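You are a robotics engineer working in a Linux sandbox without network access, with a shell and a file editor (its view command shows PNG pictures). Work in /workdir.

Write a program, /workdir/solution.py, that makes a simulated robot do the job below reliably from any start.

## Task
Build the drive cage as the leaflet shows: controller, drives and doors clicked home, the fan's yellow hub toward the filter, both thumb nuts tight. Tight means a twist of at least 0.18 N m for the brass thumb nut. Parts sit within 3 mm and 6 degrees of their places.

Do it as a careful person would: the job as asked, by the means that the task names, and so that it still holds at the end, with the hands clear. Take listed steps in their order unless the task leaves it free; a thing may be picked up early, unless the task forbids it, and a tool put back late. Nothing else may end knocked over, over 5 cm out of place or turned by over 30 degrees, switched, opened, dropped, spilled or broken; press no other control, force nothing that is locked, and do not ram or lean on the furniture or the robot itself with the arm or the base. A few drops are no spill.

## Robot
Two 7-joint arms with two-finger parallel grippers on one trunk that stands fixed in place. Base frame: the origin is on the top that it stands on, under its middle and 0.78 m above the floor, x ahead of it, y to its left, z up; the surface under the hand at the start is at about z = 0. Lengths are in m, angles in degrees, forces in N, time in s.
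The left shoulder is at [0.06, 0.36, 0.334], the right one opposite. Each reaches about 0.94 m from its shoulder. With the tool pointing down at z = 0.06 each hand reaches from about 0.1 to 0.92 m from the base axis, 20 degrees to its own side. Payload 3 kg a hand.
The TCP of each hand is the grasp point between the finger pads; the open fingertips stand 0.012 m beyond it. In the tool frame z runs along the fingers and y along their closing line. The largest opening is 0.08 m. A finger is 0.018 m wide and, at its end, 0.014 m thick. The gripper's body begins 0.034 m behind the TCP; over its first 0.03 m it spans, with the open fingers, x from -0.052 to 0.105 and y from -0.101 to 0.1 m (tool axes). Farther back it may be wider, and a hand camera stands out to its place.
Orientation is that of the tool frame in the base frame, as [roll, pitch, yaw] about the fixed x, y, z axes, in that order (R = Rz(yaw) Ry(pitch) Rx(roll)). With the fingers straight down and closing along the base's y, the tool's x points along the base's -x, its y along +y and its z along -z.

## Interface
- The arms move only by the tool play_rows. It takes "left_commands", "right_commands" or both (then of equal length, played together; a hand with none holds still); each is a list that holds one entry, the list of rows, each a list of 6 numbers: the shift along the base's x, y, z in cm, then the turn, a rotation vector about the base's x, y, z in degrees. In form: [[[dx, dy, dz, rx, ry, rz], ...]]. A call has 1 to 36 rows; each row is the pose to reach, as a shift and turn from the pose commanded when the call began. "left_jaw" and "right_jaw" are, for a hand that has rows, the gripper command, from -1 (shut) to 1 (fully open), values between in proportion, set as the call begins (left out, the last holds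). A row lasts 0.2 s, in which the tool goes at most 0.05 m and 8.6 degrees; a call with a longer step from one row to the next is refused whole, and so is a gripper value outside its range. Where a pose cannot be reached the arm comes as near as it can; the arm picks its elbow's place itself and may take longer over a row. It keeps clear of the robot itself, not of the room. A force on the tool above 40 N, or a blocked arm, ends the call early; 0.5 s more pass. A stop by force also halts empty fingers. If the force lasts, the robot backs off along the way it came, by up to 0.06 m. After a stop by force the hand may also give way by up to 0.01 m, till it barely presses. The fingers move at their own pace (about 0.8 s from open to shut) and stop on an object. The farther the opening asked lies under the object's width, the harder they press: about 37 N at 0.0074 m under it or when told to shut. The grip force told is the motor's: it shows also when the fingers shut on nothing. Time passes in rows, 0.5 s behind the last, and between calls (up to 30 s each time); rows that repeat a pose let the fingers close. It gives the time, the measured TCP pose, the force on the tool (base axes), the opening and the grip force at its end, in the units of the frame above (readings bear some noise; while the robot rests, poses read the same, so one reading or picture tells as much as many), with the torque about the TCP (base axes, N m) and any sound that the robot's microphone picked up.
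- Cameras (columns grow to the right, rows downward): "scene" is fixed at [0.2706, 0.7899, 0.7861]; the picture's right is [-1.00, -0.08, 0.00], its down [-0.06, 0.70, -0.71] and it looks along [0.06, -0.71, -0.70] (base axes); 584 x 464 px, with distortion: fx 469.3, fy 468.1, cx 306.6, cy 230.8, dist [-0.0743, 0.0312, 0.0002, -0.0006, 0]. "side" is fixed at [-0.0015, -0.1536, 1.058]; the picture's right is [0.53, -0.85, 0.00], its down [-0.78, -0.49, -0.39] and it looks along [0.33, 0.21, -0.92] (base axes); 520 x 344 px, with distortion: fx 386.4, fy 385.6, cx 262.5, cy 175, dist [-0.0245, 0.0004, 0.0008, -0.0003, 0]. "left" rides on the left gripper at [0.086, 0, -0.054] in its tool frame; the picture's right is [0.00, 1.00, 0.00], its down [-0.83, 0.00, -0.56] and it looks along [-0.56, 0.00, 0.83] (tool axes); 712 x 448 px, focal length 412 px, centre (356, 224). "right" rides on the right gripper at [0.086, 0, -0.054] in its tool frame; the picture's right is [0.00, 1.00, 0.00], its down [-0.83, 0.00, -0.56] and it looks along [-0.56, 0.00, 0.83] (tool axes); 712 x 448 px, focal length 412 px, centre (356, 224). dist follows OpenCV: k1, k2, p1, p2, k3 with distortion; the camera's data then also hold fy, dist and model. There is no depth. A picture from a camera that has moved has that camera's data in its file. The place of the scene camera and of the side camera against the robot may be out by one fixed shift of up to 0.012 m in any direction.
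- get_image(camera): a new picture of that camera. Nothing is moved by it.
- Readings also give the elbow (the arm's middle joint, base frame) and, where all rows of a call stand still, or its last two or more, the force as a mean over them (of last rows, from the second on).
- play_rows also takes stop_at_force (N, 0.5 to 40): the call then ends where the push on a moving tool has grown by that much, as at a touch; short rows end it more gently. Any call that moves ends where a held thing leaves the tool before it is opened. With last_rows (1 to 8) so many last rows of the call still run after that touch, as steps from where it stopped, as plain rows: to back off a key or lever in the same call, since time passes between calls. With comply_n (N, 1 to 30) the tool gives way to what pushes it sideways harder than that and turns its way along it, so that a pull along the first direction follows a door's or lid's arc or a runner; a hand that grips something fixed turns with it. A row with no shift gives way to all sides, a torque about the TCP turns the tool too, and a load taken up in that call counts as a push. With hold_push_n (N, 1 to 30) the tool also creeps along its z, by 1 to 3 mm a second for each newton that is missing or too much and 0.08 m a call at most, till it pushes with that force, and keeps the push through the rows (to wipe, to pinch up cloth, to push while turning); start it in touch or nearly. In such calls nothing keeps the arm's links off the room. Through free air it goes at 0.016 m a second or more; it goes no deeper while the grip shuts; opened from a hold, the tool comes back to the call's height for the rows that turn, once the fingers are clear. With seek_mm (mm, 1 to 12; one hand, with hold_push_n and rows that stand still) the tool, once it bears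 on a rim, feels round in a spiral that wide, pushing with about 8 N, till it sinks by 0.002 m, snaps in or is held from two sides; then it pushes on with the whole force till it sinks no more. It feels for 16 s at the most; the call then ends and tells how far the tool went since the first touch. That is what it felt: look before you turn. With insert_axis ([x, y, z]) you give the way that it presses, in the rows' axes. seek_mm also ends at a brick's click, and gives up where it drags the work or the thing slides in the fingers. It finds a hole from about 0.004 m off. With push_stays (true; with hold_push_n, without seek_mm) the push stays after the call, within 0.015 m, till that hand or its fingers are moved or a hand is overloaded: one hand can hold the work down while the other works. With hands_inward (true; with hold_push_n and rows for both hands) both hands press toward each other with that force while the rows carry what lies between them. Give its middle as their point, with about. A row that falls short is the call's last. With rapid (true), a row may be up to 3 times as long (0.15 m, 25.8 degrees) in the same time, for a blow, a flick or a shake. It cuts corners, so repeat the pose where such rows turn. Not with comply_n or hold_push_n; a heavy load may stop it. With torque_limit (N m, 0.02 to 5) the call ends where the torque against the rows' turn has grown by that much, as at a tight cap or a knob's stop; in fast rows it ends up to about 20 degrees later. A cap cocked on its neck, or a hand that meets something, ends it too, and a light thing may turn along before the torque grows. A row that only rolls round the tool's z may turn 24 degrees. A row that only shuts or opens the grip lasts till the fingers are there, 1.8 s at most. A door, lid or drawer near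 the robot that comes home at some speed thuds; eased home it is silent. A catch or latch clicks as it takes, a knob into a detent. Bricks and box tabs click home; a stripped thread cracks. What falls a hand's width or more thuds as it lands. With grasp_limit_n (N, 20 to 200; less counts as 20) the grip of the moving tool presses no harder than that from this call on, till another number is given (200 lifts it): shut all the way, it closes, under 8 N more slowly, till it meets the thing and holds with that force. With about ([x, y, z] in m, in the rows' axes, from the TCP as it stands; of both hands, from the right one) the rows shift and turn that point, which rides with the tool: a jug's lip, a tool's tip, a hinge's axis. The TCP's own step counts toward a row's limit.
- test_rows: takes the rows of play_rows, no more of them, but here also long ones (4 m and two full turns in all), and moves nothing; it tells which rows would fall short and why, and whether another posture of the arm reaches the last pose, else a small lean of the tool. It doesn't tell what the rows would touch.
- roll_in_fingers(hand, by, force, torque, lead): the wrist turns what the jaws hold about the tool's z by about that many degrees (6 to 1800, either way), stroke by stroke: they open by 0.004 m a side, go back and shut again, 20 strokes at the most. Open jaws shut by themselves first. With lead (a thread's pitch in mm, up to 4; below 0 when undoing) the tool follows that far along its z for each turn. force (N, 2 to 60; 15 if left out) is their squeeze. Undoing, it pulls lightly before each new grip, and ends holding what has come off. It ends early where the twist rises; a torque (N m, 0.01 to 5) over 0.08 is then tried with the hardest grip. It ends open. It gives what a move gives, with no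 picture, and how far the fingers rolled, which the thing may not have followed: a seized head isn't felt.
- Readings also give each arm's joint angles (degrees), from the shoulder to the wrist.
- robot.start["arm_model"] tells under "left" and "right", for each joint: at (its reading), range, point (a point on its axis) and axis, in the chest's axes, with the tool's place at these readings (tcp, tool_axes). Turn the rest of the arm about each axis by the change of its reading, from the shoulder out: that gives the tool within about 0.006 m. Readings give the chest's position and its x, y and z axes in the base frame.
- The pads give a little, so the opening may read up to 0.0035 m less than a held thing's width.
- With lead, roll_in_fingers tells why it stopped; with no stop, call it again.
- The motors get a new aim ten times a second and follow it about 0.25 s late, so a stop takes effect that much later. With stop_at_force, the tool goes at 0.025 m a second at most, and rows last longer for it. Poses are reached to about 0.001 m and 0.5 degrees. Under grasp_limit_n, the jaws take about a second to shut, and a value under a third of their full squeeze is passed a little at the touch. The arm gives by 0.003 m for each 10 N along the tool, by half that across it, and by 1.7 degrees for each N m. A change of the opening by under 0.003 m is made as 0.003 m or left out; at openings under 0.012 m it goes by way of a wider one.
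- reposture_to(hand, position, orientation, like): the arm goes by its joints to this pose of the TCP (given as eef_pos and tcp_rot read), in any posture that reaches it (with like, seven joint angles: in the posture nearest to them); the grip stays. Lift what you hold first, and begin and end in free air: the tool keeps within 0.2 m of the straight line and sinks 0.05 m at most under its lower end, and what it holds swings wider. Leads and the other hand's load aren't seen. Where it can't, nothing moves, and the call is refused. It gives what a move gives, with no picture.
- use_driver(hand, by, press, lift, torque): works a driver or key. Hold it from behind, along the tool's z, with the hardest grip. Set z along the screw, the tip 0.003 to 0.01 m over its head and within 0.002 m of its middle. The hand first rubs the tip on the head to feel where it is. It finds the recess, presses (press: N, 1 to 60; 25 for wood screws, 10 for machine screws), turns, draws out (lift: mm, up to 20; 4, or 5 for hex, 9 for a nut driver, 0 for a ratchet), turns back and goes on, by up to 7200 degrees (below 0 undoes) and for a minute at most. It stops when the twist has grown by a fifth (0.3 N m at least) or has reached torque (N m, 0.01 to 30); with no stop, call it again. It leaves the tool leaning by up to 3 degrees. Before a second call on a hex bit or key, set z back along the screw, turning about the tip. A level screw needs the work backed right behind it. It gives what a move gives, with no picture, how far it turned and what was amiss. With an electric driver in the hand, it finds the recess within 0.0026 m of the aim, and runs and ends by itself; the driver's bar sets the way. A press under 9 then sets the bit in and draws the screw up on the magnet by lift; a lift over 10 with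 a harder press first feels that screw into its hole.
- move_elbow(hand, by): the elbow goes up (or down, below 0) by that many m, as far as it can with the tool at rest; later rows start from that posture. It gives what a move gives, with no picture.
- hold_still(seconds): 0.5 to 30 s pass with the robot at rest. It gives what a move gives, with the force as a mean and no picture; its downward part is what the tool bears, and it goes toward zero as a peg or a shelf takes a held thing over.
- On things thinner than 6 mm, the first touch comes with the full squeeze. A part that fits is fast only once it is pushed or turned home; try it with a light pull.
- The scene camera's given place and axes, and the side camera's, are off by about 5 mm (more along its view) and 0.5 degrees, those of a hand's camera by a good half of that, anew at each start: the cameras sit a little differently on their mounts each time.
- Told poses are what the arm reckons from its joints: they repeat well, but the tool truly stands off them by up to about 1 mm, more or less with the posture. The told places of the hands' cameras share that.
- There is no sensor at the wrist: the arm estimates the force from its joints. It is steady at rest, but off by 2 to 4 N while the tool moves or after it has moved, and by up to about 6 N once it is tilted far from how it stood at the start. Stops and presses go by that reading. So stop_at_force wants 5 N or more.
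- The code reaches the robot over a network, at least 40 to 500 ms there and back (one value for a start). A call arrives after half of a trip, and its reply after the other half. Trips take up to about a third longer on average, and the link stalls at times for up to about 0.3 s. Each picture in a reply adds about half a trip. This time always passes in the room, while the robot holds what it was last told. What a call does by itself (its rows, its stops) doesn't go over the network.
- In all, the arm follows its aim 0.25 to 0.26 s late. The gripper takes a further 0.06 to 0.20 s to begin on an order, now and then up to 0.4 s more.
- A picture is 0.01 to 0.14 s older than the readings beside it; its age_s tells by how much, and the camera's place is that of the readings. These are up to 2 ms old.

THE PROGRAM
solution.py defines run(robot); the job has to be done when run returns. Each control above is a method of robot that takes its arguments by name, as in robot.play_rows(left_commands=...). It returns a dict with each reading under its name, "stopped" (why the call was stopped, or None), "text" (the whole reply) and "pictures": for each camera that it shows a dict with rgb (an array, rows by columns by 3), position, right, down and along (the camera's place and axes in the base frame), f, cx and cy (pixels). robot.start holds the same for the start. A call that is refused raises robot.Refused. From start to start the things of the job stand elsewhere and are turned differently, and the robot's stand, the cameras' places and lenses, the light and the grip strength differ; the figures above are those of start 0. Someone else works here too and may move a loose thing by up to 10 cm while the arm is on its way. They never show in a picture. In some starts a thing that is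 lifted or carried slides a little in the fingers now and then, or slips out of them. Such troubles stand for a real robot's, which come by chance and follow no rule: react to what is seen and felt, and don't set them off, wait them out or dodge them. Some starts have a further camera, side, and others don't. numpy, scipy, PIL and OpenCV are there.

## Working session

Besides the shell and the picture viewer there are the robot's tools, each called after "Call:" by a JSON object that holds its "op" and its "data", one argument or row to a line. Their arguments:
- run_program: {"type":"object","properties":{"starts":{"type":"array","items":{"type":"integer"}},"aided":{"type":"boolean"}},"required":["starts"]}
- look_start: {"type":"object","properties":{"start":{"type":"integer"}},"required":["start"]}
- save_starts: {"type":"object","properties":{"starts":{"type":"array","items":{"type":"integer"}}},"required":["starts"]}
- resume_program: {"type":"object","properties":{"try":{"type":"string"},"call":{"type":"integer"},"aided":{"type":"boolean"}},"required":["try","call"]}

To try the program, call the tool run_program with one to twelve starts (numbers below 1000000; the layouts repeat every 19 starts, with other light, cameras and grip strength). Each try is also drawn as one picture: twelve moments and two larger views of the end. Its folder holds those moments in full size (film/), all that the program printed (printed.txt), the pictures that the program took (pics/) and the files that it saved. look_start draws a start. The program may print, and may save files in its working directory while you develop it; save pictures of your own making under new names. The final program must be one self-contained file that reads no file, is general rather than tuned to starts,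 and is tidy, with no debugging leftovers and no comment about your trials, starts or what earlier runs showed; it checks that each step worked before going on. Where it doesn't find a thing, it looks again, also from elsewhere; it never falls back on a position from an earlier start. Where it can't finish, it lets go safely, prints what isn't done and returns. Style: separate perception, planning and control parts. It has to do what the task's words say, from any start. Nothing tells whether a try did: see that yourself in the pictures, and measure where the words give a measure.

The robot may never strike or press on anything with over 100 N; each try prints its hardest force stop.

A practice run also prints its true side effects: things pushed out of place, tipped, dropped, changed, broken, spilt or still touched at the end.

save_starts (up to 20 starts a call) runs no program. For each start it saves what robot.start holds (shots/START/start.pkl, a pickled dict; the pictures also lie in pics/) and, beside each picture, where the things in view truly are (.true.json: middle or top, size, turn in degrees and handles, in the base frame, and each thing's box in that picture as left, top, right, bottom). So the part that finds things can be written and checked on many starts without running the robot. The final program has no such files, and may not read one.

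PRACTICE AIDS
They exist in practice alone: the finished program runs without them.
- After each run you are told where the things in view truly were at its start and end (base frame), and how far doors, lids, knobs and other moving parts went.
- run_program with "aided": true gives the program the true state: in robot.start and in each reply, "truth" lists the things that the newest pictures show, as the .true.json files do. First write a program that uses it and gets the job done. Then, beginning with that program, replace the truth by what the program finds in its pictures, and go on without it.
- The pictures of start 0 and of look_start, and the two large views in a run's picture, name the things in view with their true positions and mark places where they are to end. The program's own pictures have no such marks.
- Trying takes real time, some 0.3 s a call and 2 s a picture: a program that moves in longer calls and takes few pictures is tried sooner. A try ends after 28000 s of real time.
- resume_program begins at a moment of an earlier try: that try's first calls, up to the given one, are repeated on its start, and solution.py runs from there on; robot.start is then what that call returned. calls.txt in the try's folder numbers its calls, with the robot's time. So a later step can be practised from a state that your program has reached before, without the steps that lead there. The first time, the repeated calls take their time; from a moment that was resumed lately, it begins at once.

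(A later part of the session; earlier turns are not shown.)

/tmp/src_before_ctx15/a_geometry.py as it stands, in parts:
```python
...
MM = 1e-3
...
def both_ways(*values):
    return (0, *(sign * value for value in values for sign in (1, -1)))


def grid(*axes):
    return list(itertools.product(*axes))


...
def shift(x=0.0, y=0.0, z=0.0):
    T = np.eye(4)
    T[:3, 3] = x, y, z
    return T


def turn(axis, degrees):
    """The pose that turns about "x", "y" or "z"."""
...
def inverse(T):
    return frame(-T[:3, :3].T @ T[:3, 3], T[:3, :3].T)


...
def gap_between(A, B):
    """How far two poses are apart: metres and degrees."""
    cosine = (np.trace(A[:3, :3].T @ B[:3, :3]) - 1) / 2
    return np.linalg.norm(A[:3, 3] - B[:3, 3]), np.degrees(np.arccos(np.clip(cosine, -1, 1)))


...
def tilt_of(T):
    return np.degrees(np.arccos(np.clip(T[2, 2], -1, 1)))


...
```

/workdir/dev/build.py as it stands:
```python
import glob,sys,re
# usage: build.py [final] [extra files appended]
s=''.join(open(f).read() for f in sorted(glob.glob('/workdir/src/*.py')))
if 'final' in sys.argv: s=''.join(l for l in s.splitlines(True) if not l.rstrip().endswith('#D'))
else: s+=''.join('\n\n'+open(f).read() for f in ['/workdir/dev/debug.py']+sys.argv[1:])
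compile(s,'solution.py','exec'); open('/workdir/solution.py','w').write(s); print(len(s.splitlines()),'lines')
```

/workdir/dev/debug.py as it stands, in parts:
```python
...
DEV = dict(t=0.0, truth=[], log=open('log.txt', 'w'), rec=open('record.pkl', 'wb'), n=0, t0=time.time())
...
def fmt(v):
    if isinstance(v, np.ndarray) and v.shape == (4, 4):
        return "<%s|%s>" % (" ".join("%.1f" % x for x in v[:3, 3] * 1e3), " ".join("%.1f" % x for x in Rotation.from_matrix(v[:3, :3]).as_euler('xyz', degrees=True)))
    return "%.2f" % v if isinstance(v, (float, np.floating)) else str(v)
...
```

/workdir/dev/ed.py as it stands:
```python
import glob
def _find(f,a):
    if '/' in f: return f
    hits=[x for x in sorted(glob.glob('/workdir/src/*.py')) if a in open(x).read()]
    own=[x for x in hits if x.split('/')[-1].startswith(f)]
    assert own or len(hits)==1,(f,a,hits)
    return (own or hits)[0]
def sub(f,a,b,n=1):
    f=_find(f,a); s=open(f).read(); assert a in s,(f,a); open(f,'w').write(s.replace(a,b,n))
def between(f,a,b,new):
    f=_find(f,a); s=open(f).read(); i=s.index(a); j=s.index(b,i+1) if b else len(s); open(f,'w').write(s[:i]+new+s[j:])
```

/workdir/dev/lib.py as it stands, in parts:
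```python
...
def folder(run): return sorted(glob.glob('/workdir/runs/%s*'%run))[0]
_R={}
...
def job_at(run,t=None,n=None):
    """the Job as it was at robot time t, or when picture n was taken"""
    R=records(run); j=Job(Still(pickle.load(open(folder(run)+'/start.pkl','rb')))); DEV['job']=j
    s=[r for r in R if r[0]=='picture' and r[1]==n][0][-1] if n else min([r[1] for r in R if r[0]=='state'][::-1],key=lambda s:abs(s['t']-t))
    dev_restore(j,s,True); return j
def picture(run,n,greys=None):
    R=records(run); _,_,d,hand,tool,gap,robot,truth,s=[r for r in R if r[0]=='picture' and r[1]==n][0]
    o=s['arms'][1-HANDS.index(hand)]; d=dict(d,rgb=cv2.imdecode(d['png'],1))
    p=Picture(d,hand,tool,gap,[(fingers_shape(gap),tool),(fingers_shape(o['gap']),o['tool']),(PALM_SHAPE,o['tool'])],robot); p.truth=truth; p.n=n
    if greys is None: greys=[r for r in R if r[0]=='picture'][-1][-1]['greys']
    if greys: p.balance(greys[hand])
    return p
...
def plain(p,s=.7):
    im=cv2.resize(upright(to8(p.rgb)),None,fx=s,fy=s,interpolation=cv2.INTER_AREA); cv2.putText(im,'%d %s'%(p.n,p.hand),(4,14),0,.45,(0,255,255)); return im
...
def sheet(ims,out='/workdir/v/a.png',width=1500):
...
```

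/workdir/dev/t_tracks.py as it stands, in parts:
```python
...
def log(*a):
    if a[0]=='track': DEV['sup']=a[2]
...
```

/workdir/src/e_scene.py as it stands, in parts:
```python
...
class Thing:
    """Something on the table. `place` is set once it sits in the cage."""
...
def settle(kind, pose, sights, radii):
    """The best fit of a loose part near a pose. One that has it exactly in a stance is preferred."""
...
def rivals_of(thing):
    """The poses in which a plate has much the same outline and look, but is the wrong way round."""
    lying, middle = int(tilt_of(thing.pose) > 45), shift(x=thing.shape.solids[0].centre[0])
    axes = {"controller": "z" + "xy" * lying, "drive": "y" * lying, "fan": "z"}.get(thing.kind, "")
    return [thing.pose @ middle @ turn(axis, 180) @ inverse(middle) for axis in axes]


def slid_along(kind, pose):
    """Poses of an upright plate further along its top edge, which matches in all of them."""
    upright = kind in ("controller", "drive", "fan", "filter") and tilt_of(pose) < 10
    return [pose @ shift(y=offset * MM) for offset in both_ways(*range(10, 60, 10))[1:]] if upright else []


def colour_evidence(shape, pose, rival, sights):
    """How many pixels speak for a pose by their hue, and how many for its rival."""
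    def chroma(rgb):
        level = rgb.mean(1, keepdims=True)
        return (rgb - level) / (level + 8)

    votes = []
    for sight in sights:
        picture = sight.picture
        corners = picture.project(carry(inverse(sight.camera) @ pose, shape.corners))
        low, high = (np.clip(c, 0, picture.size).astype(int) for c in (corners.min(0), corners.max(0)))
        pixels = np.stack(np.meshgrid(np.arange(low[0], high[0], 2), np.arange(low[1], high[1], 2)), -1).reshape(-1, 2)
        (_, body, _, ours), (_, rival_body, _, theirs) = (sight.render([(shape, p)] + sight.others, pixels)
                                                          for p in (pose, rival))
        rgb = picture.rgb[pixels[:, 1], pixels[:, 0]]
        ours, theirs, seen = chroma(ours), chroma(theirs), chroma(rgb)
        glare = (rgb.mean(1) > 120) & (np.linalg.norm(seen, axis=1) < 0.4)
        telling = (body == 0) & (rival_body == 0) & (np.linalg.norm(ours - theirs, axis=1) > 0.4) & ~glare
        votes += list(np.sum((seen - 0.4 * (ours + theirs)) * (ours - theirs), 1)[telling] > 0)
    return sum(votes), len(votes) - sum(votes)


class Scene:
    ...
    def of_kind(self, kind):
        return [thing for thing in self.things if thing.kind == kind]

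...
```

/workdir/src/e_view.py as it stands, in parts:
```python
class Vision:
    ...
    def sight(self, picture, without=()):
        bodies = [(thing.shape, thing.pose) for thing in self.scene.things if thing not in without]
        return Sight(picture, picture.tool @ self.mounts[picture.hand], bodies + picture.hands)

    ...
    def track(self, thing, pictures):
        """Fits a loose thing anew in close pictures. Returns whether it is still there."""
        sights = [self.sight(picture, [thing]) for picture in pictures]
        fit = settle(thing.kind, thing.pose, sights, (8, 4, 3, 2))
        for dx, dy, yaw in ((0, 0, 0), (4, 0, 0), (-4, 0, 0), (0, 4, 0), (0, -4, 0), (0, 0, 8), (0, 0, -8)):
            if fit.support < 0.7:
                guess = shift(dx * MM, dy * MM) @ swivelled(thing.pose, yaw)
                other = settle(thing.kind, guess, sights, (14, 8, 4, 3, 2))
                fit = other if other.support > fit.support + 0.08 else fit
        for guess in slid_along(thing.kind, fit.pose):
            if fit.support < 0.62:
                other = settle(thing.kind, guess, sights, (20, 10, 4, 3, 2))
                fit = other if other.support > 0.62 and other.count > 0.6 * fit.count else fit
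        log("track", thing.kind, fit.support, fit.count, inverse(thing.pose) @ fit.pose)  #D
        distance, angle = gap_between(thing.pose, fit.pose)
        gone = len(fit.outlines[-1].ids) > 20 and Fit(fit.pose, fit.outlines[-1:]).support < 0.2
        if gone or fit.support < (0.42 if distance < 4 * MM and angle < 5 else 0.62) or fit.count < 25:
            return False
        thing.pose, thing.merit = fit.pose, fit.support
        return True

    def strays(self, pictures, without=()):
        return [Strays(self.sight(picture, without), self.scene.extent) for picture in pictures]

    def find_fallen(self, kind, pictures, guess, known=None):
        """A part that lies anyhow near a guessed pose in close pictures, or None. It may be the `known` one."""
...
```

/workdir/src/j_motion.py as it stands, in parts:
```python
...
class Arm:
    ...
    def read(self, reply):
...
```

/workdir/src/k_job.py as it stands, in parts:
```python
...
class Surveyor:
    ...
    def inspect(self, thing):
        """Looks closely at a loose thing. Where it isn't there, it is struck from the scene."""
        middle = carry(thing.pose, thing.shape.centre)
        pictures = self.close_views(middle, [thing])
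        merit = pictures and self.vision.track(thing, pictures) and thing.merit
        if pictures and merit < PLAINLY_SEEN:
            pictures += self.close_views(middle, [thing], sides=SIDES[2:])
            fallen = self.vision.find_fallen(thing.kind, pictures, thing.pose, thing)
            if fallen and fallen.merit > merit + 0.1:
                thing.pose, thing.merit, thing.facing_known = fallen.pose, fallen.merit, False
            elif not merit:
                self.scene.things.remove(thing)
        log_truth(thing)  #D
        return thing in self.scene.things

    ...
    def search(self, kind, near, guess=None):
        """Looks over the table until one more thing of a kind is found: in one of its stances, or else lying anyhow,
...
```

```bash
cd /workdir; cat > /tmp/a.py <<'EOF'
exec(open('/workdir/dev/lib.py').read())
run='062_start89'
for ns in ((17,18),(17,18,19,20),(68,),(68,69),(70,),(72,),(72,73)):
    j=job_at(run,n=ns[-1]); ps=[picture(run,n) for n in ns]
    t=min(j.scene.of_kind('drive'),key=lambda t:np.linalg.norm(t.pose[:2,3]-[.335,.39])); t0=time.time()
    t.pose=shift(.3356,.3895,.058)@turn('z',116.2)
    S=[j.vision.sight(p,[t]) for p in ps]
    F=[settle('drive',g,S,(20,10,4,3,2)) for g in slid_along('drive',t.pose)]
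    print(ns,' '.join('%d:%.2f/%d'%((inverse(t.pose)@f.pose)[1,3]/MM,f.support,f.count) for f in F),round(time.time()-t0,1))
ps=[picture(run,n) for n in (17,18,19,20)]
sheet([plain(p,.8) for p in ps],width=1200)
EOF
OMP_NUM_THREADS=1 python3 /tmp/a.py
```

```text
(17, 18) 0:0.43/252 0:0.42/252 20:0.18/165 -39:0.41/243 24:0.15/113 -44:0.53/305 34:0.11/70 -43:0.53/304 54:0.05/28 -44:0.54/305 2.5
(17, 18, 19, 20) 0:0.43/371 0:0.43/371 21:0.16/192 -20:0.35/288 24:0.15/151 -44:0.52/401 32:0.07/68 -44:0.52/402 41:0.05/58 -44:0.54/406 4.3
(68,) 0:0.51/95 0:0.51/95 19:0.61/61 -16:0.52/112 24:0.63/57 -45:0.59/124 43:0.43/31 -45:0.59/124 54:0.24/17 -45:0.59/124 1.0
(68, 69) -1:0.46/166 -1:0.46/166 19:0.45/121 -23:0.58/250 23:0.49/114 -45:0.69/295 43:0.31/49 -45:0.69/296 54:0.18/26 -45:0.69/296 1.7
(70,) 21:0.13/20 -8:0.42/55 16:0.13/15 -19:0.38/65 21:0.09/14 -44:0.78/138 41:0.02/5 -44:0.78/138 41:0.02/4 -44:0.78/138 0.7
(72,) 0:0.47/40 -9:0.40/34 21:0.33/64 -19:0.53/49 21:0.33/64 -29:0.65/51 39:0.14/37 -43:0.82/51 57:0.05/13 -43:0.82/51 0.5
(72, 73) 0:0.36/73 -10:0.33/64 20:0.20/79 -19:0.37/75 20:0.21/80 -29:0.47/86 40:0.13/69 -43:0.62/90 57:0.06/33 -43:0.62/90 1.2
```

View /workdir/v/a.png

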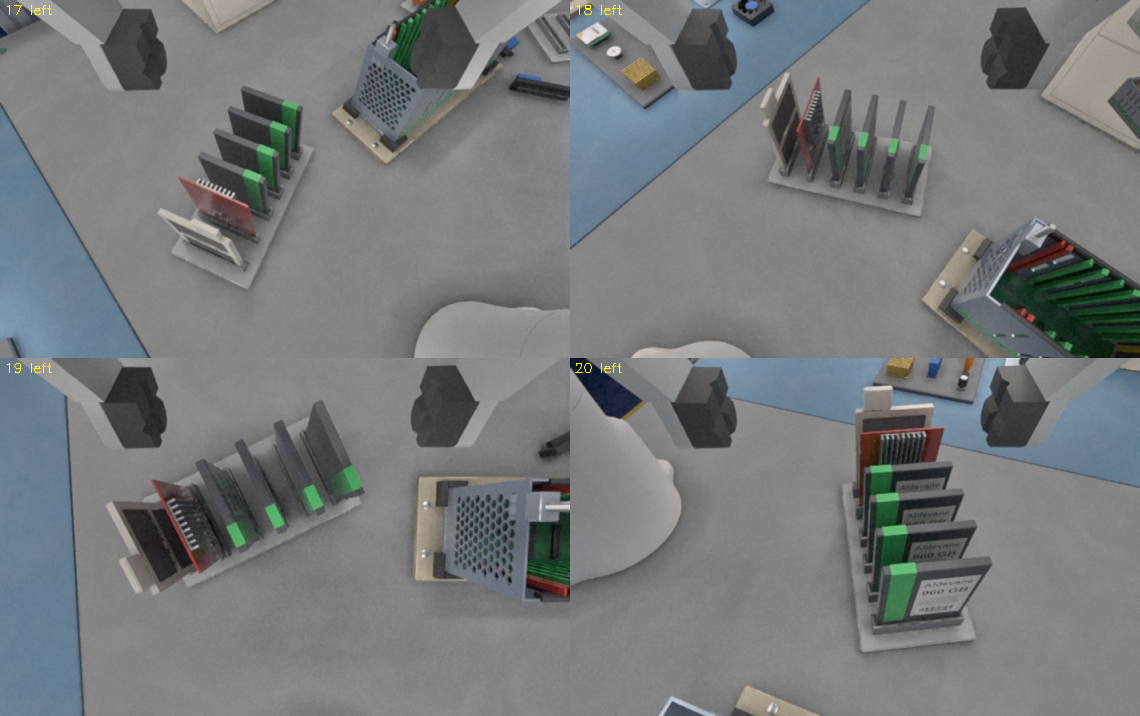

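```bash
cd /workdir; cat > /tmp/e.py <<'EOF'
exec(open('/workdir/dev/ed.py').read())
sub('e_view','''        for guess in slid_along(thing.kind, fit.pose):
            if fit.support < 0.62:
                other = settle(thing.kind, guess, sights, (20, 10, 4, 3, 2))
                fit = other if other.support > 0.62 and other.count > 0.6 * fit.count else fit
''','''        if fit.support < 0.62:
            others = [settle(thing.kind, guess, sights, (20, 10, 4, 3, 2)) for guess in look_alikes(thing)]
            fit = max((other for other in others if other.support > 0.66 and other.count > 0.8 * fit.count),
                      key=lambda other: other.support, default=fit)
''')
between('e_scene','def slid_along(','def colour_evidence(','''def look_alikes(thing):
    """The poses in which an upright plate shares its top edge with the one that it was seen in."""
    if thing.kind not in ("controller", "drive", "fan", "filter") or tilt_of(thing.pose) > 10:
        return []
    return [thing.pose @ shift(y=offset * MM) @ turn("z", yaw)
            for offset, yaw in grid(both_ways(22, 44), (0,) if rivals_of(thing) else (0, 180))[1:]]


''')
EOF
python3 /tmp/e.py; cat > /tmp/a.py <<'EOF'
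exec(open('/workdir/dev/lib.py').read())
run='062_start89'
for ns in ((17,18),(17,18,19,20),(68,),(68,69),(70,),(72,),(72,73)):
    j=job_at(run,n=ns[-1]); ps=[picture(run,n) for n in ns]
    t=min(j.scene.of_kind('drive'),key=lambda t:np.linalg.norm(t.pose[:2,3]-[.335,.39])); t0=time.time()
    t.pose=shift(.3356,.3895,.058)@turn('z',116.2)
    log(ns,j.vision.track(t,ps),t.pose,time.time()-t0)
EOF
OMP_NUM_THREADS=1 python3 /tmp/a.py; cat dev/t_tracks.py; grep -h "track \(drive\|filter\|fan\|controller\) 0.[0-5]" runs/0[456]*/log.txt | wc -l;  grep -h "track \(drive\|filter\|fan\|controller\)" runs/0[456]*/log.txt | wc -l
```

```text
[0 4] track drive 0.83 448 <-0.1 -43.9 0.0|0.0 -0.2 179.7>
[0 4] (17, 18) True <375.1 408.8 58.0|0.0 -0.2 -64.1> 3.56
[0 10] track drive 0.84 626 <0.0 -43.8 0.1|-0.2 -0.2 179.9>
[0 10] (17, 18, 19, 20) True <374.9 408.8 58.1|-0.2 -0.2 -63.9> 5.67
[0 11] track drive 0.70 141 <0.0 -45.0 0.0|0.1 0.0 179.7>
[0 11] (68,) True <376.0 409.4 58.0|0.1 0.0 -64.1> 1.47
[0 14] track drive 0.80 323 <-0.0 -45.1 0.1|0.1 -0.1 179.7>
[0 14] (68, 69) True <376.1 409.4 58.1|0.1 -0.1 -64.1> 2.50
[0 15] track drive 0.99 185 <-0.1 -44.0 0.0|0.0 -0.1 180.0>
[0 15] (70,) True <375.1 408.8 58.0|0.0 -0.1 -63.8> 1.08
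[0 16] track drive 0.97 70 <0.7 -43.3 0.0|-0.1 0.0 179.8>
[0 16] (72,) True <374.2 409.2 58.0|-0.1 0.0 -64.0> 0.96
[0 18] track drive 0.36 73 <0.2 0.4 -0.0|0.0 -0.1 0.0>
[0 18] (72, 73) False <335.6 389.5 58.0|0.0 0.0 116.2> 2.20
"""t_tracks.py RUN...: redo all pick tracks; prints support and errors"""
exec(open('/workdir/dev/lib.py').read())
import re
DEV['log']=open('/dev/null','w'); rows=[]
_t=Vision.track
def log(*a):
    if a[0]=='track': DEV['sup']=a[2]
for run in sys.argv[1:]:
    L=open(folder(run)+'/log.txt').read().splitlines(); cur=None
    for i,l in enumerate(L):
        m=re.search(r'\] pick (\w+) \w+ <([-\d.]+) ([-\d.]+) ([-\d.]+)',l)
        if m: cur=(m[1],np.array(m.groups()[1:],float)*MM); ns=[]
        m=re.search(r'    pic (\d+)',l)
        if m and cur and i+1<len(L) and ' track ' in L[i+1] and len(ns)<2:
            ns.append(int(m[1]))
            if os.environ.get('KIND',cur[0])!=cur[0]: continue
            if len(ns)==1:
                j=job_at(run,n=ns[0]); th=min(j.scene.of_kind(cur[0]),key=lambda t:np.linalg.norm(t.pose[:3,3]-cur[1])); th.pose=next(stances_near(th.kind,th.pose),th.pose)
            ps=[picture(run,n) for n in ns]; t0=time.time(); ok=j.vision.track(th,ps)
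            c=[t for t in ps[-1].truth if t['name']==TRUE_NAMES[th.kind]]
            t=min(c,key=lambda t:np.linalg.norm(t['centre']-th.pose[:3,3])) if c else dict(centre=[9,9,9],tilt=0)
            e=(th.pose[:3,3]-t['centre'])*1e3; dt=tilt_of(th.pose)-t['tilt']; rows.append((th.kind,len(ns),ok,DEV['sup'],np.hypot(*e[:2]),abs(e[2]),abs(dt),time.time()-t0))
            if not ok or DEV['sup']<.55 or np.abs(e).max()>1.8 or abs(dt)>3: print(run,ns,th.kind,ok,'%.2f'%DEV['sup'],e.round(1),'tilt %.0f/%d'%(tilt_of(th.pose),t['tilt']))
        if ' grip ' in l or 'TROUBLE' in l: cur=None
    _R.clear()
for k in sorted({r[0] for r in rows}):
    a=np.array([r[3:] for r in rows if r[0]==k and r[2]]); print(k,len(a),'median',np.median(a,0),'p10 support %.2f'%np.percentile(a[:,0],10))
91
1107
```

```bash
cd /workdir; cat > dev/t_alike.py <<'EOF'
exec(open('/workdir/dev/lib.py').read())
import re
DEV['log']=open('/dev/null','w'); n_all=0
def log(*a):
    if a[0]=='track': DEV['sup']=a[2]
for run in sys.argv[1:]:
    L=open(folder(run)+'/log.txt').read().splitlines(); cur=None
    for i,l in enumerate(L):
        m=re.search(r'\] pick (\w+) \w+ <([-\d.]+) ([-\d.]+) ([-\d.]+)',l)
        if m: cur=(m[1],np.array(m.groups()[1:],float)*MM); ns=[]
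        m=re.search(r'    pic (\d+)',l)
        if m and cur and i+1<len(L) and ' track ' in L[i+1] and len(ns)<2:
            ns.append(int(m[1]))
            if not re.search(r'track (drive|filter|fan|controller) 0\.([0-5]|6[01])',L[i+1]): continue
            try:
                j=job_at(run,n=ns[-1]); th=min(j.scene.of_kind(cur[0]),key=lambda t:np.linalg.norm(t.pose[:3,3]-cur[1]))
                ps=[picture(run,n) for n in ns]
            except Exception as e: print(run,'skip',repr(e)[:60]); continue
            before=th.pose; ok=j.vision.track(th,ps); d,a=gap_between(before,th.pose); n_all+=1
            if d>.006 or a>8: print(run,ns,th.kind,ok,'%.2f'%DEV['sup'],round(d/MM),round(a),'was:',L[i+1][-70:],flush=True)
        if ' grip ' in l or 'TROUBLE' in l: cur=None
    _R.clear()
print(n_all,'tracks')
EOF
R=$(grep -l "track \(drive\|filter\|fan\|controller\) 0.[0-5]" runs/0[456]*/log.txt | xargs -n1 dirname | xargs -n1 basename); echo $R | wc -w; echo $R | xargs -n 12 -P 2 env OMP_NUM_THREADS=1 timeout 500 python3 dev/t_alike.py
```

```text
34
043_start23 [18, 19] controller True 0.75 15 0 was: [104 290] track controller 0.60 252 <-0.3 -0.0 0.0|0.0 0.1 -0.0>
043_start23 [60] drive True 0.69 21 0 was: [310 416] track drive 0.60 113 <0.3 0.1 -0.1|-0.1 -0.2 -0.1>
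049_start44 [18] controller True 0.71 44 2 was: [113 317] track controller 0.60 81 <-0.9 -0.7 -0.0|-0.1 0.3 1.0>
049_start44 [77] filter True 0.78 22 1 was: [456 524] track filter 0.52 80 <0.3 -0.7 0.1|0.1 -0.5 0.2>
043_start25 [78] filter True 0.77 22 0 was: [472 504] track filter 0.54 80 <-0.8 -0.9 0.0|0.0 -0.3 0.0>
049_start45 [22] controller True 0.88 41 3 was: [135 338] track controller 0.56 74 <0.7 -0.4 1.0|-0.8 -1.6 -0.4>
043_start25 [78, 79] filter True 0.83 19 0 was: [476 507] track filter 0.51 160 <0.0 -0.1 0.0|-0.0 0.0 -0.1>
049_start45 [22, 23] controller True 0.77 34 2 was: [140 342] track controller 0.54 101 <-0.4 0.2 0.0|0.1 0.1 -0.5>
043_start26 [20] controller True 0.85 43 1 was: [126 271] track controller 0.57 74 <1.0 1.0 -0.0|-0.0 0.1 0.5>
043_start26 [20, 21] controller True 0.70 24 1 was: [131 279] track controller 0.58 107 <-0.3 -0.0 0.0|0.1 0.1 -0.3>
043_start27 [24] controller True 0.79 22 0 was: [142 309] track controller 0.57 77 <-0.9 -0.1 -0.0|-0.1 0.6 0.9>
049_start57 [69] fan True 0.73 16 1 was: [369 472] track fan 0.59 114 <0.2 -2.2 -0.1|-0.1 0.0 0.2>
044_start28 [77, 78] filter True 0.68 18 0 was: [434 618] track filter 0.58 173 <0.1 -0.0 0.0|-0.0 0.0 -0.0>
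049_start66 [58, 59] drive True 0.72 20 180 was: [340 477] track drive 0.61 123 <0.5 -0.1 0.0|-0.1 0.0 0.9>
26 tracks
062_start101 [77] filter True 0.80 22 0 was: [440 480] track filter 0.56 80 <0.3 2.6 0.1|0.0 -0.3 -0.1>
31 tracks
062_start83 [22, 23] controller True 0.81 44 1 was: [142 334] track controller 0.60 102 <0.8 0.1 -0.0|-0.0 0.0 1.9>
062_start83 [52] drive True 0.67 47 179 was: [319 427] track drive 0.58 91 <1.1 -3.1 -0.0|0.1 -0.0 0.6>
062_start89 [68] drive True 0.70 45 180 was: [426 480] track drive 0.51 95 <-0.1 -0.8 -0.0|0.0 -0.1 0.2>
062_start89 [68, 69] drive True 0.80 44 179 was: [430 484] track drive 0.46 166 <0.0 -0.2 0.0|-0.1 0.0 0.2>
062_start89 [70] drive True 0.99 43 180 was: [458 496] track drive 0.44 45 <0.2 1.1 -0.0|0.1 0.1 -1.0>
062_start89 [70, 71] drive True 0.99 44 179 was: [462 498] track drive 0.45 73 <-0.3 -0.1 0.0|-0.0 -0.0 0.7>
062_start89 [72] drive True 0.97 43 180 was: [483 516] track drive 0.47 40 <1.1 0.6 -0.0|0.1 -0.0 -0.4>
062_start89 [74] drive True 0.88 44 180 was: [506 531] track drive 0.45 35 <0.5 -0.2 -0.0|-0.0 0.0 -2.6>
062_start89 [74, 75] drive True 0.86 44 178 was: [510 533] track drive 0.45 82 <-0.2 0.1 0.0|-0.0 -0.0 2.6>
062_start89 [105, 106] filter True 0.67 25 0 was: [743 673] track filter 0.53 135 <0.1 0.4 -0.0|0.0 -0.0 -0.2>
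22 tracks
```

```bash
cd /workdir; cat > /tmp/e.py <<'EOF'
exec(open('/workdir/dev/ed.py').read())
sub('e_view','''        if fit.support < 0.62:
            others = [settle(thing.kind, guess, sights, (20, 10, 4, 3, 2)) for guess in look_alikes(thing)]
            fit = max((other for other in others if other.support > 0.66 and other.count > 0.8 * fit.count),
                      key=lambda other: other.support, default=fit)
''','')
sub('e_view','''    def strays(self, pictures, without=()):''','''    def find_alike(self, thing, pictures):
        """A plate as it stands further along its own plane, where pictures from all sides plainly show it there;
        or else None."""
        sights = [self.sight(picture, [thing]) for picture in pictures]
        own, *others = [settle(thing.kind, pose, sights, (20, 10, 4, 3, 2)) for pose in look_alikes(thing)]
        log("alike", [(round(fit.support, 2), fit.count) for fit in (own, *others)])  #D
        fit = max((fit for fit in others if fit.support > max(0.68, own.support + 0.15) and fit.count > own.count),
                  key=lambda fit: fit.support, default=None)
        return fit and Thing(thing.kind, fit.pose, fit.support)

    def strays(self, pictures, without=()):''')
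between('e_scene','def look_alikes(','def colour_evidence(','''def look_alikes(thing):
    """A thing's own pose and, for an upright plate, those in which its top edge lies on the same line."""
    upright = thing.kind in ("controller", "drive", "fan", "filter") and tilt_of(thing.pose) < 10
    changes = grid(both_ways(22, 44), (0,) if rivals_of(thing) else (0, 180)) if upright else [(0, 0)]
    return [thing.pose @ shift(y=offset * MM) @ turn("z", yaw) for offset, yaw in changes]


''')
sub('k_job','''            fallen = self.vision.find_fallen(thing.kind, pictures, thing.pose, thing)
            if fallen and fallen.merit > merit + 0.1:
                thing.pose, thing.merit, thing.facing_known = fallen.pose, fallen.merit, False''','''            found = (self.vision.find_alike(thing, pictures)
                     or self.vision.find_fallen(thing.kind, pictures, thing.pose, thing))
            if found and found.merit > merit + 0.1:
                thing.pose, thing.merit, thing.facing_known = found.pose, found.merit, False''')
EOF
python3 /tmp/e.py; cat > dev/t_alike.py <<'EOF'
exec(open('/workdir/dev/lib.py').read())
import re
DEV['log']=open('/dev/null','w')
def log(*a):
    if a[0]=='alike': DEV['alike']=a[1]
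for run in sys.argv[1:]:
    L=open(folder(run)+'/log.txt').read().splitlines()
    for i,l in enumerate(L):
        m=re.search(r'\] fallen (drive|filter|fan|controller) <([-\d.]+) ([-\d.]+) ([-\d.]+)\|([-\d.]+) ([-\d.]+)',l)
        if not m or abs(float(m[5]))+abs(float(m[6]))>10 or float(m[4])<35: continue
        ns=[int(x[1]) for x in (re.search(r'    pic (\d+)',k) for k in L[:i]) if x][-4:]
        try:
            j=job_at(run,n=ns[-1]); at=np.array(m.groups()[1:4],float)*MM; th=min(j.scene.of_kind(m[1]),key=lambda t:np.linalg.norm(t.pose[:3,3]-at)); ps=[picture(run,n) for n in ns]
        except Exception as e: print(run,'skip',repr(e)[:60]); continue
        if np.linalg.norm(th.pose[:3,3]-at)>.002: continue
        f=j.vision.find_alike(th,ps); own,*o=DEV['alike']
        print(run,ns,th.kind,'JUMP %s'%fmt(inverse(th.pose)@f.pose) if f else '',fmt(own[0]),own[1],'best other',[(fmt(a),b) for a,b in sorted(o)[-2:]],flush=True)
    _R.clear()
EOF
R=$(grep -l "fallen \(drive\|filter\|fan\|controller\)" runs/0[3456]*/log.txt | xargs -n1 dirname | xargs -n1 basename); echo $R | wc -w; echo $R | xargs -n 6 -P 2 env OMP_NUM_THREADS=1 timeout 400 python3 dev/t_alike.py
```

```text
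30
038_start34 skip ValueError('min() iterable argument is empty')
038_start36 [17, 18, 19, 20] fan  0.69 581 best other [('0.22', 180), ('0.24', 273)]
038_start37 [19, 20, 21, 22] fan  0.36 237 best other [('0.22', 136), ('0.38', 251)]
039_start46 [17, 18, 19, 20] controller  0.67 718 best other [('0.30', 324), ('0.41', 375)]
039_start39 [21, 22, 23, 24] controller  0.72 622 best other [('0.39', 304), ('0.39', 320)]
039_start43 [17, 18, 19, 20] controller  0.63 599 best other [('0.34', 375), ('0.37', 311)]
039_start47 [17, 18, 19, 20] drive  0.69 840 best other [('0.40', 450), ('0.41', 473)]
043_start24 [17, 18, 19, 20] controller  0.54 590 best other [('0.24', 219), ('0.34', 361)]
044_start32 [19, 20, 21, 22] controller  0.58 499 best other [('0.31', 281), ('0.38', 316)]
049_start45 [17, 18, 19, 20] controller  0.62 478 best other [('0.24', 152), ('0.30', 203)]
043_start27 [17, 18, 19, 20] drive JUMP <0.0 -44.3 0.1|-0.1 0.1 179.0> 0.37 397 best other [('0.56', 442), ('0.89', 682)]
049_start62 [17, 18, 19, 20] controller  0.62 573 best other [('0.31', 239), ('0.35', 376)]
049_start66 [73, 74, 75, 76] fan  0.16 141 best other [('0.22', 150), ('0.24', 180)]
044_start29 [32, 33, 34, 35] drive  0.87 655 best other [('0.21', 160), ('0.22', 145)]
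051_start104 [50, 51, 52, 53] filter  0.78 834 best other [('0.57', 592), ('0.65', 711)]
052_start70 [17, 18, 19, 20] drive JUMP <0.2 -43.4 0.1|-0.2 0.0 -179.7> 0.41 350 best other [('0.44', 344), ('0.79', 600)]
051_start104 [58, 59, 60, 61] drive  0.36 305 best other [('0.24', 192), ('0.31', 272)]
052_start88 [37, 38, 39, 40] drive  0.34 210 best other [('0.30', 288), ('0.33', 234)]
051_start104 [72, 73, 74, 75] filter  0.79 842 best other [('0.57', 580), ('0.64', 686)]
052_start96 [17, 18, 19, 20] controller  0.76 670 best other [('0.39', 329), ('0.41', 362)]
062_start83 [17, 18, 19, 20] controller  0.75 512 best other [('0.25', 173), ('0.29', 170)]
062_start86 [17, 18, 19, 20] fan  0.73 623 best other [('0.73', 622), ('0.73', 623)]
051_start104 [92, 93, 94, 95] filter  0.79 812 best other [('0.66', 726), ('0.79', 813)]
062_start89 [17, 18, 19, 20] drive JUMP <-0.0 -43.7 0.0|-0.3 -0.0 179.8> 0.43 371 best other [('0.54', 406), ('0.84', 626)]
051_start104 [110, 111, 112, 113] filter JUMP <8.9 -22.9 0.0|0.0 -0.0 8.0> 0.27 325 best other [('0.58', 814), ('0.72', 968)]
062_start89 [23, 24, 25, 26] controller  0.75 581 best other [('0.32', 287), ('0.49', 308)]
051_start104 [116, 117, 118, 119] filter  0.76 1029 best other [('0.76', 1025), ('0.76', 1027)]
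051_start104 [124, 125, 126, 127] drive  0.78 736 best other [('0.43', 515), ('0.46', 400)]
051_start104 [136, 137, 138, 139] filter  0.76 1031 best other [('0.64', 904), ('0.76', 1030)]
051_start104 [161, 162, 163, 164] drive  0.63 758 best other [('0.22', 208), ('0.49', 461)]
051_start104 [165, 166, 167, 168] filter JUMP <7.7 -21.1 -0.0|0.2 0.2 7.0> 0.40 478 best other [('0.61', 766), ('0.74', 887)]
```

```bash
cd /workdir; echo "Vision.find_alike=lambda s,t,p:None" >> dev/sim_more.py; python3 dev/build.py final && python3 dev/unused.py; awk 'length>120' solution.py | head; python3 dev/build.py
```

```text
3135 lines
never used: [('run', 3126)]
undefined: set()
3256 lines
```

Call:
{"op": "run_program", "data": {
  "starts": [93,94,97,98,100,103,106]
}}

```text
start 93: the program ran to its end; ended at 1542 s after 642 calls; force stops 0; side effects: none; picture: runs/063_start93/film.png
truly, at the start (base frame, m): cage fan middle [0.31, -0.347, 0.043], turned -82.0 degrees; dust filter middle [0.241, 0.384, 0.072], turned -91.0 degrees; lock bar middle [0.451, -0.284, 0.019], turned -92.0 degrees; slim drive middle [0.239, 0.228, 0.058], turned -91.0 degrees; slim drive middle [0.239, 0.258, 0.058], turned -91.0 degrees; slim drive middle [0.24, 0.288, 0.058], turned -91.0 degrees; slim drive middle [0.24, 0.318, 0.058], turned -91.0 degrees; bay door middle [0.467, 0.083, 0.011], turned 171.0 degrees; bay door middle [0.219, 0.059, 0.011], turned -115.0 degrees; bay door middle [0.274, -0.212, 0.02], turned 99.0 degrees; bay door middle [0.473, -0.097, 0.011], turned -94.0 degrees; brass thumb nut middle [0.25, -0.123, 0.007], turned -78.0 degrees; brass thumb nut middle [0.52, -0.163, 0.007], turned -91.0 degrees; controller board middle [0.241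, 0.348, 0.063], turned -91.0 degrees; drive cage leaflet middle [0.685, 0.005, 0.133], turned -93.0 degrees; lock bar rest middle [0.431, -0.284, 0.008], turned -92.0 degrees
truly, at the end (base frame, m): cage fan middle [0.34, -0.022, 0.097], turned -90.0 degrees; dust filter middle [0.34, -0.05, 0.084], turned -90.0 degrees; lock bar middle [0.361, 0.03, 0.139], turned -90.0 degrees; slim drive middle [0.34, 0.056, 0.07], turned -90.0 degrees; slim drive middle [0.34, 0.08, 0.07], turned -90.0 degrees; slim drive middle [0.34, 0.032, 0.07], turned -90.0 degrees; slim drive middle [0.34, 0.008, 0.07], turned -90.0 degrees; bay door middle [0.34, 0.032, 0.136], turned -90.0 degrees; bay door middle [0.34, 0.056, 0.136], turned -91.0 degrees; bay door middle [0.34, 0.008, 0.136], turned -90.0 degrees; bay door middle [0.34, 0.08, 0.136], turned -90.0 degrees; brass thumb nut middle [0.362, -0.07, 0.15], turned -96.0 degrees; brass thumb nut middle [0.362, 0.13, 0.15], turned -78.0 degrees; controller board middle [0.34, 0.103, 0.075], turned -90.0 degrees; lock bar rest middle [0.431, -0.284, 0.008], turned -92.0 degrees
The drive cage is built.
real time 972 s, robot 1542 s, 172 pictures

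start 94: the program ran to its end; ended at 1510 s after 679 calls; force stops 0; side effects: none; picture: runs/063_start94/film.png
truly, at the start (base frame, m): cage fan middle [0.254, -0.346, 0.043], turned -95.0 degrees; dust filter middle [0.336, 0.34, 0.072], turned -53.0 degrees; lock bar middle [0.46, -0.255, 0.019], turned -90.0 degrees; slim drive middle [0.431, 0.216, 0.058], turned -53.0 degrees; slim drive middle [0.412, 0.24, 0.058], turned -53.0 degrees; slim drive middle [0.394, 0.264, 0.058], turned -53.0 degrees; slim drive middle [0.376, 0.288, 0.058], turned -53.0 degrees; bay door middle [0.528, -0.15, 0.011], turned -157.0 degrees; bay door middle [0.465, 0.064, 0.011], turned 174.0 degrees; bay door middle [0.551, -0.243, 0.011], turned -75.0 degrees; bay door middle [0.157, -0.052, 0.011], turned 125.0 degrees; brass thumb nut middle [0.302, -0.434, 0.007], turned -23.0 degrees; brass thumb nut middle [0.434, -0.105, 0.007], turned -142.0 degrees; controller board middle [0.358, 0.311, 0.063], turned -53.0 degrees; drive cage leaflet middle [0.652, 0.143, 0.133], turned -89.0 degrees; lock bar rest middle [0.44, -0.255, 0.008], turned -90.0 degrees
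truly, at the end (base frame, m): cage fan middle [0.34, -0.022, 0.097], turned -90.0 degrees; dust filter middle [0.34, -0.05, 0.084], turned -90.0 degrees; lock bar middle [0.362, 0.03, 0.139], turned -90.0 degrees; slim drive middle [0.34, 0.08, 0.07], turned -90.0 degrees; slim drive middle [0.34, 0.056, 0.07], turned -90.0 degrees; slim drive middle [0.34, 0.032, 0.07], turned -90.0 degrees; slim drive middle [0.34, 0.008, 0.07], turned -90.0 degrees; bay door middle [0.34, 0.056, 0.136], turned -90.0 degrees; bay door middle [0.34, 0.032, 0.136], turned -90.0 degrees; bay door middle [0.34, 0.08, 0.136], turned -90.0 degrees; bay door middle [0.34, 0.008, 0.136], turned -90.0 degrees; brass thumb nut middle [0.362, -0.07, 0.15], turned -22.0 degrees; brass thumb nut middle [0.362, 0.13, 0.15], turned -133.0 degrees; controller board middle [0.34, 0.103, 0.075], turned -90.0 degrees; drive rest middle [0.383, 0.278, 0.014], turned -53.0 degrees; lock bar rest middle [0.44, -0.255, 0.008], turned -90.0 degrees
door: the right arm was stopped: stopped in row 6 (right hand): the held thing left the tool; the commanded pose is now the measured one
door: the left arm was stopped: stopped in row 3 (left hand): the held thing left the tool; the commanded pose is now the measured one
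The drive cage is built.
real time 994 s, robot 1510 s, 181 pictures

start 97: the program ran to its end; ended at 1533 s after 666 calls; force stops 0; side effects: none; picture: runs/063_start97/film.png
truly, at the start (base frame, m): cage fan middle [0.315, -0.328, 0.043], turned -90.0 degrees; dust filter middle [0.257, 0.396, 0.072], turned -96.0 degrees; lock bar middle [0.458, -0.297, 0.019], turned -88.0 degrees; slim drive middle [0.241, 0.241, 0.058], turned -96.0 degrees; slim drive middle [0.244, 0.271, 0.058], turned -96.0 degrees; slim drive middle [0.247, 0.3, 0.058], turned -96.0 degrees; slim drive middle [0.25, 0.33, 0.058], turned -96.0 degrees; bay door middle [0.233, -0.01, 0.011], turned -96.0 degrees; bay door middle [0.5, -0.073, 0.011], turned 108.0 degrees; bay door middle [0.355, -0.42, 0.011], turned 168.0 degrees; bay door middle [0.193, -0.245, 0.011], turned -90.0 degrees; brass thumb nut middle [0.528, -0.255, 0.007], turned -36.0 degrees; brass thumb nut middle [0.331, -0.113, 0.007], turned 52.0 degrees; controller board middle [0.253, 0.359, 0.063], turned -96.0 degrees; drive cage leaflet middle [0.709, -0.053, 0.133], turned -96.0 degrees; lock bar rest middle [0.438, -0.298, 0.008], turned -88.0 degrees
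truly, at the end (base frame, m): cage fan middle [0.34, -0.022, 0.097], turned -90.0 degrees; dust filter middle [0.34, -0.05, 0.084], turned -90.0 degrees; lock bar middle [0.362, 0.03, 0.139], turned -90.0 degrees; slim drive middle [0.34, 0.032, 0.07], turned -90.0 degrees; slim drive middle [0.34, 0.008, 0.07], turned -90.0 degrees; slim drive middle [0.34, 0.056, 0.07], turned -90.0 degrees; slim drive middle [0.34, 0.08, 0.07], turned -90.0 degrees; bay door middle [0.34, 0.08, 0.136], turned -90.0 degrees; bay door middle [0.34, 0.056, 0.136], turned -90.0 degrees; bay door middle [0.34, 0.032, 0.136], turned -90.0 degrees; bay door middle [0.34, 0.008, 0.136], turned -91.0 degrees; brass thumb nut middle [0.362, 0.13, 0.15], turned -33.0 degrees; brass thumb nut middle [0.362, -0.07, 0.15], turned 41.0 degrees; controller board middle [0.34, 0.103, 0.075], turned -90.0 degrees; lock bar rest middle [0.438, -0.298, 0.008], turned -88.0 degrees
door: it isn't where it was
The drive cage is built.
real time 1035 s, robot 1533 s, 178 pictures

start 98: the program ran to its end; ended at 1499 s after 626 calls; force stops 0; side effects: none; picture: runs/063_start98/film.png
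truly, at the start (base frame, m): cage fan middle [0.281, -0.347, 0.043], turned -86.0 degrees; dust filter middle [0.35, 0.294, 0.072], turned -55.0 degrees; lock bar middle [0.41, -0.305, 0.019], turned -90.0 degrees; slim drive middle [0.441, 0.167, 0.058], turned -55.0 degrees; slim drive middle [0.423, 0.191, 0.058], turned -55.0 degrees; slim drive middle [0.406, 0.216, 0.058], turned -55.0 degrees; slim drive middle [0.388, 0.24, 0.058], turned -55.0 degrees; bay door middle [0.481, -0.281, 0.011], turned 97.0 degrees; bay door middle [0.138, -0.066, 0.011], turned 7.0 degrees; bay door middle [0.174, -0.249, 0.013], turned 130.0 degrees; bay door middle [0.065, -0.09, 0.011], turned -131.0 degrees; brass thumb nut middle [0.228, -0.436, 0.007], turned 76.0 degrees; brass thumb nut middle [0.485, -0.228, 0.007], turned 30.0 degrees; controller board middle [0.371, 0.264, 0.063], turned -55.0 degrees; drive cage leaflet middle [0.657, 0.051, 0.133], turned -94.0 degrees; lock bar rest middle [0.39, -0.305, 0.008], turned -90.0 degrees
truly, at the end (base frame, m): cage fan middle [0.29, -0.072, 0.097], turned -90.0 degrees; dust filter middle [0.29, -0.1, 0.084], turned -90.0 degrees; lock bar middle [0.311, -0.02, 0.139], turned -90.0 degrees; slim drive middle [0.29, 0.006, 0.07], turned -90.0 degrees; slim drive middle [0.29, 0.03, 0.07], turned -90.0 degrees; slim drive middle [0.29, -0.018, 0.07], turned -90.0 degrees; slim drive middle [0.29, -0.042, 0.07], turned -90.0 degrees; bay door middle [0.29, 0.03, 0.136], turned -90.0 degrees; bay door middle [0.29, 0.006, 0.136], turned -90.0 degrees; bay door middle [0.29, -0.018, 0.136], turned -90.0 degrees; bay door middle [0.29, -0.042, 0.136], turned -90.0 degrees; brass thumb nut middle [0.312, -0.12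, 0.15], turned 143.0 degrees; brass thumb nut middle [0.312, 0.08, 0.15], turned 53.0 degrees; controller board middle [0.29, 0.053, 0.075], turned -90.0 degrees; lock bar rest middle [0.39, -0.305, 0.008], turned -90.0 degrees; beeper middle [0.33, 0.584, 0.017], turned -90.0 degrees
The drive cage is built.
real time 1014 s, robot 1498 s, 169 pictures

start 100: the program ran to its end; ended at 1312 s after 604 calls; force stops 0; side effects: none; picture: runs/063_start100/film.png
truly, at the start (base frame, m): cage fan middle [0.192, -0.186, 0.043], turned -112.0 degrees; dust filter middle [0.332, 0.502, 0.072], turned -85.0 degrees; lock bar middle [0.447, -0.191, 0.019], turned -104.0 degrees; slim drive middle [0.347, 0.347, 0.058], turned -85.0 degrees; slim drive middle [0.344, 0.377, 0.058], turned -85.0 degrees; slim drive middle [0.341, 0.407, 0.058], turned -85.0 degrees; slim drive middle [0.338, 0.437, 0.058], turned -85.0 degrees; bay door middle [0.568, -0.016, 0.011], turned -52.0 degrees; bay door middle [0.187, -0.101, 0.018], turned 70.0 degrees; bay door middle [0.55, -0.175, 0.011], turned -1.0 degrees; bay door middle [0.185, -0.236, 0.011], turned 61.0 degrees; brass thumb nut middle [0.511, 0.174, 0.007], turned 54.0 degrees; brass thumb nut middle [0.461, 0.122, 0.007], turned 125.0 degrees; controller board middle [0.335, 0.466, 0.063], turned -85.0 degrees; drive rest middle [0.339, 0.425, 0.014], turned -85.0 degrees; drive cage frame middle [0.34, 0.13, 0.083], turned -90.0 degrees
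truly, at the end (base frame, m): cage fan middle [0.34, 0.078, 0.097], turned -90.0 degrees; dust filter middle [0.34, 0.05, 0.084], turned -90.0 degrees; lock bar middle [0.362, 0.131, 0.139], turned -90.0 degrees; slim drive middle [0.34, 0.18, 0.07], turned -90.0 degrees; slim drive middle [0.34, 0.156, 0.07], turned -90.0 degrees; slim drive middle [0.34, 0.108, 0.07], turned -90.0 degrees; slim drive middle [0.34, 0.132, 0.07], turned -90.0 degrees; bay door middle [0.34, 0.132, 0.136], turned -90.0 degrees; bay door middle [0.34, 0.108, 0.136], turned -90.0 degrees; bay door middle [0.34, 0.18, 0.136], turned -90.0 degrees; bay door middle [0.34, 0.156, 0.136], turned -90.0 degrees; brass thumb nut middle [0.362, 0.03, 0.15], turned 82.0 degrees; brass thumb nut middle [0.362, 0.23, 0.15], turned 81.0 degrees; controller board middle [0.34, 0.203, 0.075], turned -90.0 degrees; drive rest middle [0.339, 0.425, 0.014], turned -85.0 degrees
The drive cage is built.
real time 880 s, robot 1312 s, 168 pictures

start 103: the program ran to its end; ended at 1467 s after 665 calls; force stops 0; side effects: none; picture: runs/063_start103/film.png
truly, at the start (base frame, m): cage fan middle [0.381, -0.322, 0.043], turned -85.0 degrees; dust filter middle [0.453, 0.406, 0.072], turned -109.0 degrees; lock bar middle [0.532, -0.25, 0.019], turned -88.0 degrees; slim drive middle [0.402, 0.259, 0.058], turned -109.0 degrees; slim drive middle [0.412, 0.287, 0.058], turned -109.0 degrees; slim drive middle [0.421, 0.315, 0.058], turned -109.0 degrees; slim drive middle [0.431, 0.344, 0.058], turned -109.0 degrees; bay door middle [0.194, -0.066, 0.011], turned -165.0 degrees; bay door middle [0.476, -0.339, 0.019], turned -171.0 degrees; bay door middle [0.506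, -0.084, 0.011], turned 107.0 degrees; bay door middle [0.392, -0.43, 0.011], turned -137.0 degrees; brass thumb nut middle [0.437, 0.02, 0.007], turned -26.0 degrees; brass thumb nut middle [0.465, -0.255, 0.01], turned -121.0 degrees; controller board middle [0.441, 0.372, 0.063], turned -109.0 degrees; drive cage leaflet middle [0.69, 0.091, 0.133], turned -85.0 degrees; lock bar rest middle [0.512, -0.251, 0.008], turned -88.0 degrees
truly, at the end (base frame, m): cage fan middle [0.339, -0.022, 0.097], turned -90.0 degrees; dust filter middle [0.34, -0.05, 0.084], turned -90.0 degrees; lock bar middle [0.361, 0.031, 0.139], turned 90.0 degrees; slim drive middle [0.34, 0.08, 0.07], turned -90.0 degrees; slim drive middle [0.34, 0.056, 0.07], turned -90.0 degrees; slim drive middle [0.34, 0.008, 0.07], turned -90.0 degrees; slim drive middle [0.34, 0.032, 0.07], turned -90.0 degrees; bay door middle [0.34, 0.008, 0.136], turned -91.0 degrees; bay door middle [0.34, 0.08, 0.136], turned -90.0 degrees; bay door middle [0.34, 0.032, 0.136], turned -90.0 degrees; bay door middle [0.34, 0.056, 0.136], turned -90.0 degrees; brass thumb nut middle [0.362, 0.13, 0.15], turned -64.0 degrees; brass thumb nut middle [0.362, -0.07, 0.15], turned 162.0 degrees; controller board middle [0.34, 0.103, 0.075], turned -90.0 degrees; drive rest middle [0.427, 0.333, 0.014], turned -109.0 degrees
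nut: it isn't where it was
The drive cage is built.
real time 951 s, robot 1467 s, 183 pictures

start 106: the program ran to its end; ended at 1524 s after 625 calls; force stops 0; side effects: none; picture: runs/063_start106/film.png
truly, at the start (base frame, m): cage fan middle [0.144, -0.193, 0.043], turned -122.0 degrees; dust filter middle [0.227, 0.45, 0.072], turned -55.0 degrees; lock bar middle [0.4, -0.148, 0.019], turned -87.0 degrees; slim drive middle [0.316, 0.322, 0.058], turned -55.0 degrees; slim drive middle [0.299, 0.346, 0.058], turned -55.0 degrees; slim drive middle [0.282, 0.371, 0.058], turned -55.0 degrees; slim drive middle [0.265, 0.395, 0.058], turned -55.0 degrees; bay door middle [0.452, 0.162, 0.011], turned 92.0 degrees; bay door middle [0.508, -0.27, 0.011], turned -28.0 degrees; bay door middle [0.107, -0.095, 0.011], turned 14.0 degrees; bay door middle [0.546, -0.038, 0.011], turned 22.0 degrees; brass thumb nut middle [0.477, -0.028, 0.007], turned 27.0 degrees; brass thumb nut middle [0.272, -0.323, 0.007], turned -36.0 degrees; controller board middle [0.248, 0.42, 0.063], turned -55.0 degrees; drive cage leaflet middle [0.665, 0.265, 0.133], turned -80.0 degrees; lock bar rest middle [0.38, -0.149, 0.008], turned -87.0 degrees
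truly, at the end (base frame, m): cage fan middle [0.339, 0.078, 0.097], turned -90.0 degrees; dust filter middle [0.34, 0.05, 0.084], turned -90.0 degrees; lock bar middle [0.362, 0.13, 0.139], turned -90.0 degrees; slim drive middle [0.34, 0.18, 0.07], turned -90.0 degrees; slim drive middle [0.34, 0.108, 0.07], turned -90.0 degrees; slim drive middle [0.34, 0.132, 0.07], turned -90.0 degrees; slim drive middle [0.34, 0.156, 0.07], turned -90.0 degrees; bay door middle [0.34, 0.132, 0.136], turned -90.0 degrees; bay door middle [0.34, 0.156, 0.136], turned -90.0 degrees; bay door middle [0.34, 0.108, 0.136], turned -90.0 degrees; bay door middle [0.34, 0.18, 0.136], turned -91.0 degrees; brass thumb nut middle [0.362, 0.23, 0.15], turned 9.0 degrees; brass thumb nut middle [0.362, 0.03, 0.15], turned -14.0 degrees; controller board middle [0.34, 0.203, 0.075], turned -90.0 degrees; drive rest middle [0.272, 0.386, 0.014], turned -55.0 degrees
filter: it isn't where it was
The drive cage is built.
real time 1031 s, robot 1524 s, 183 pictures
```

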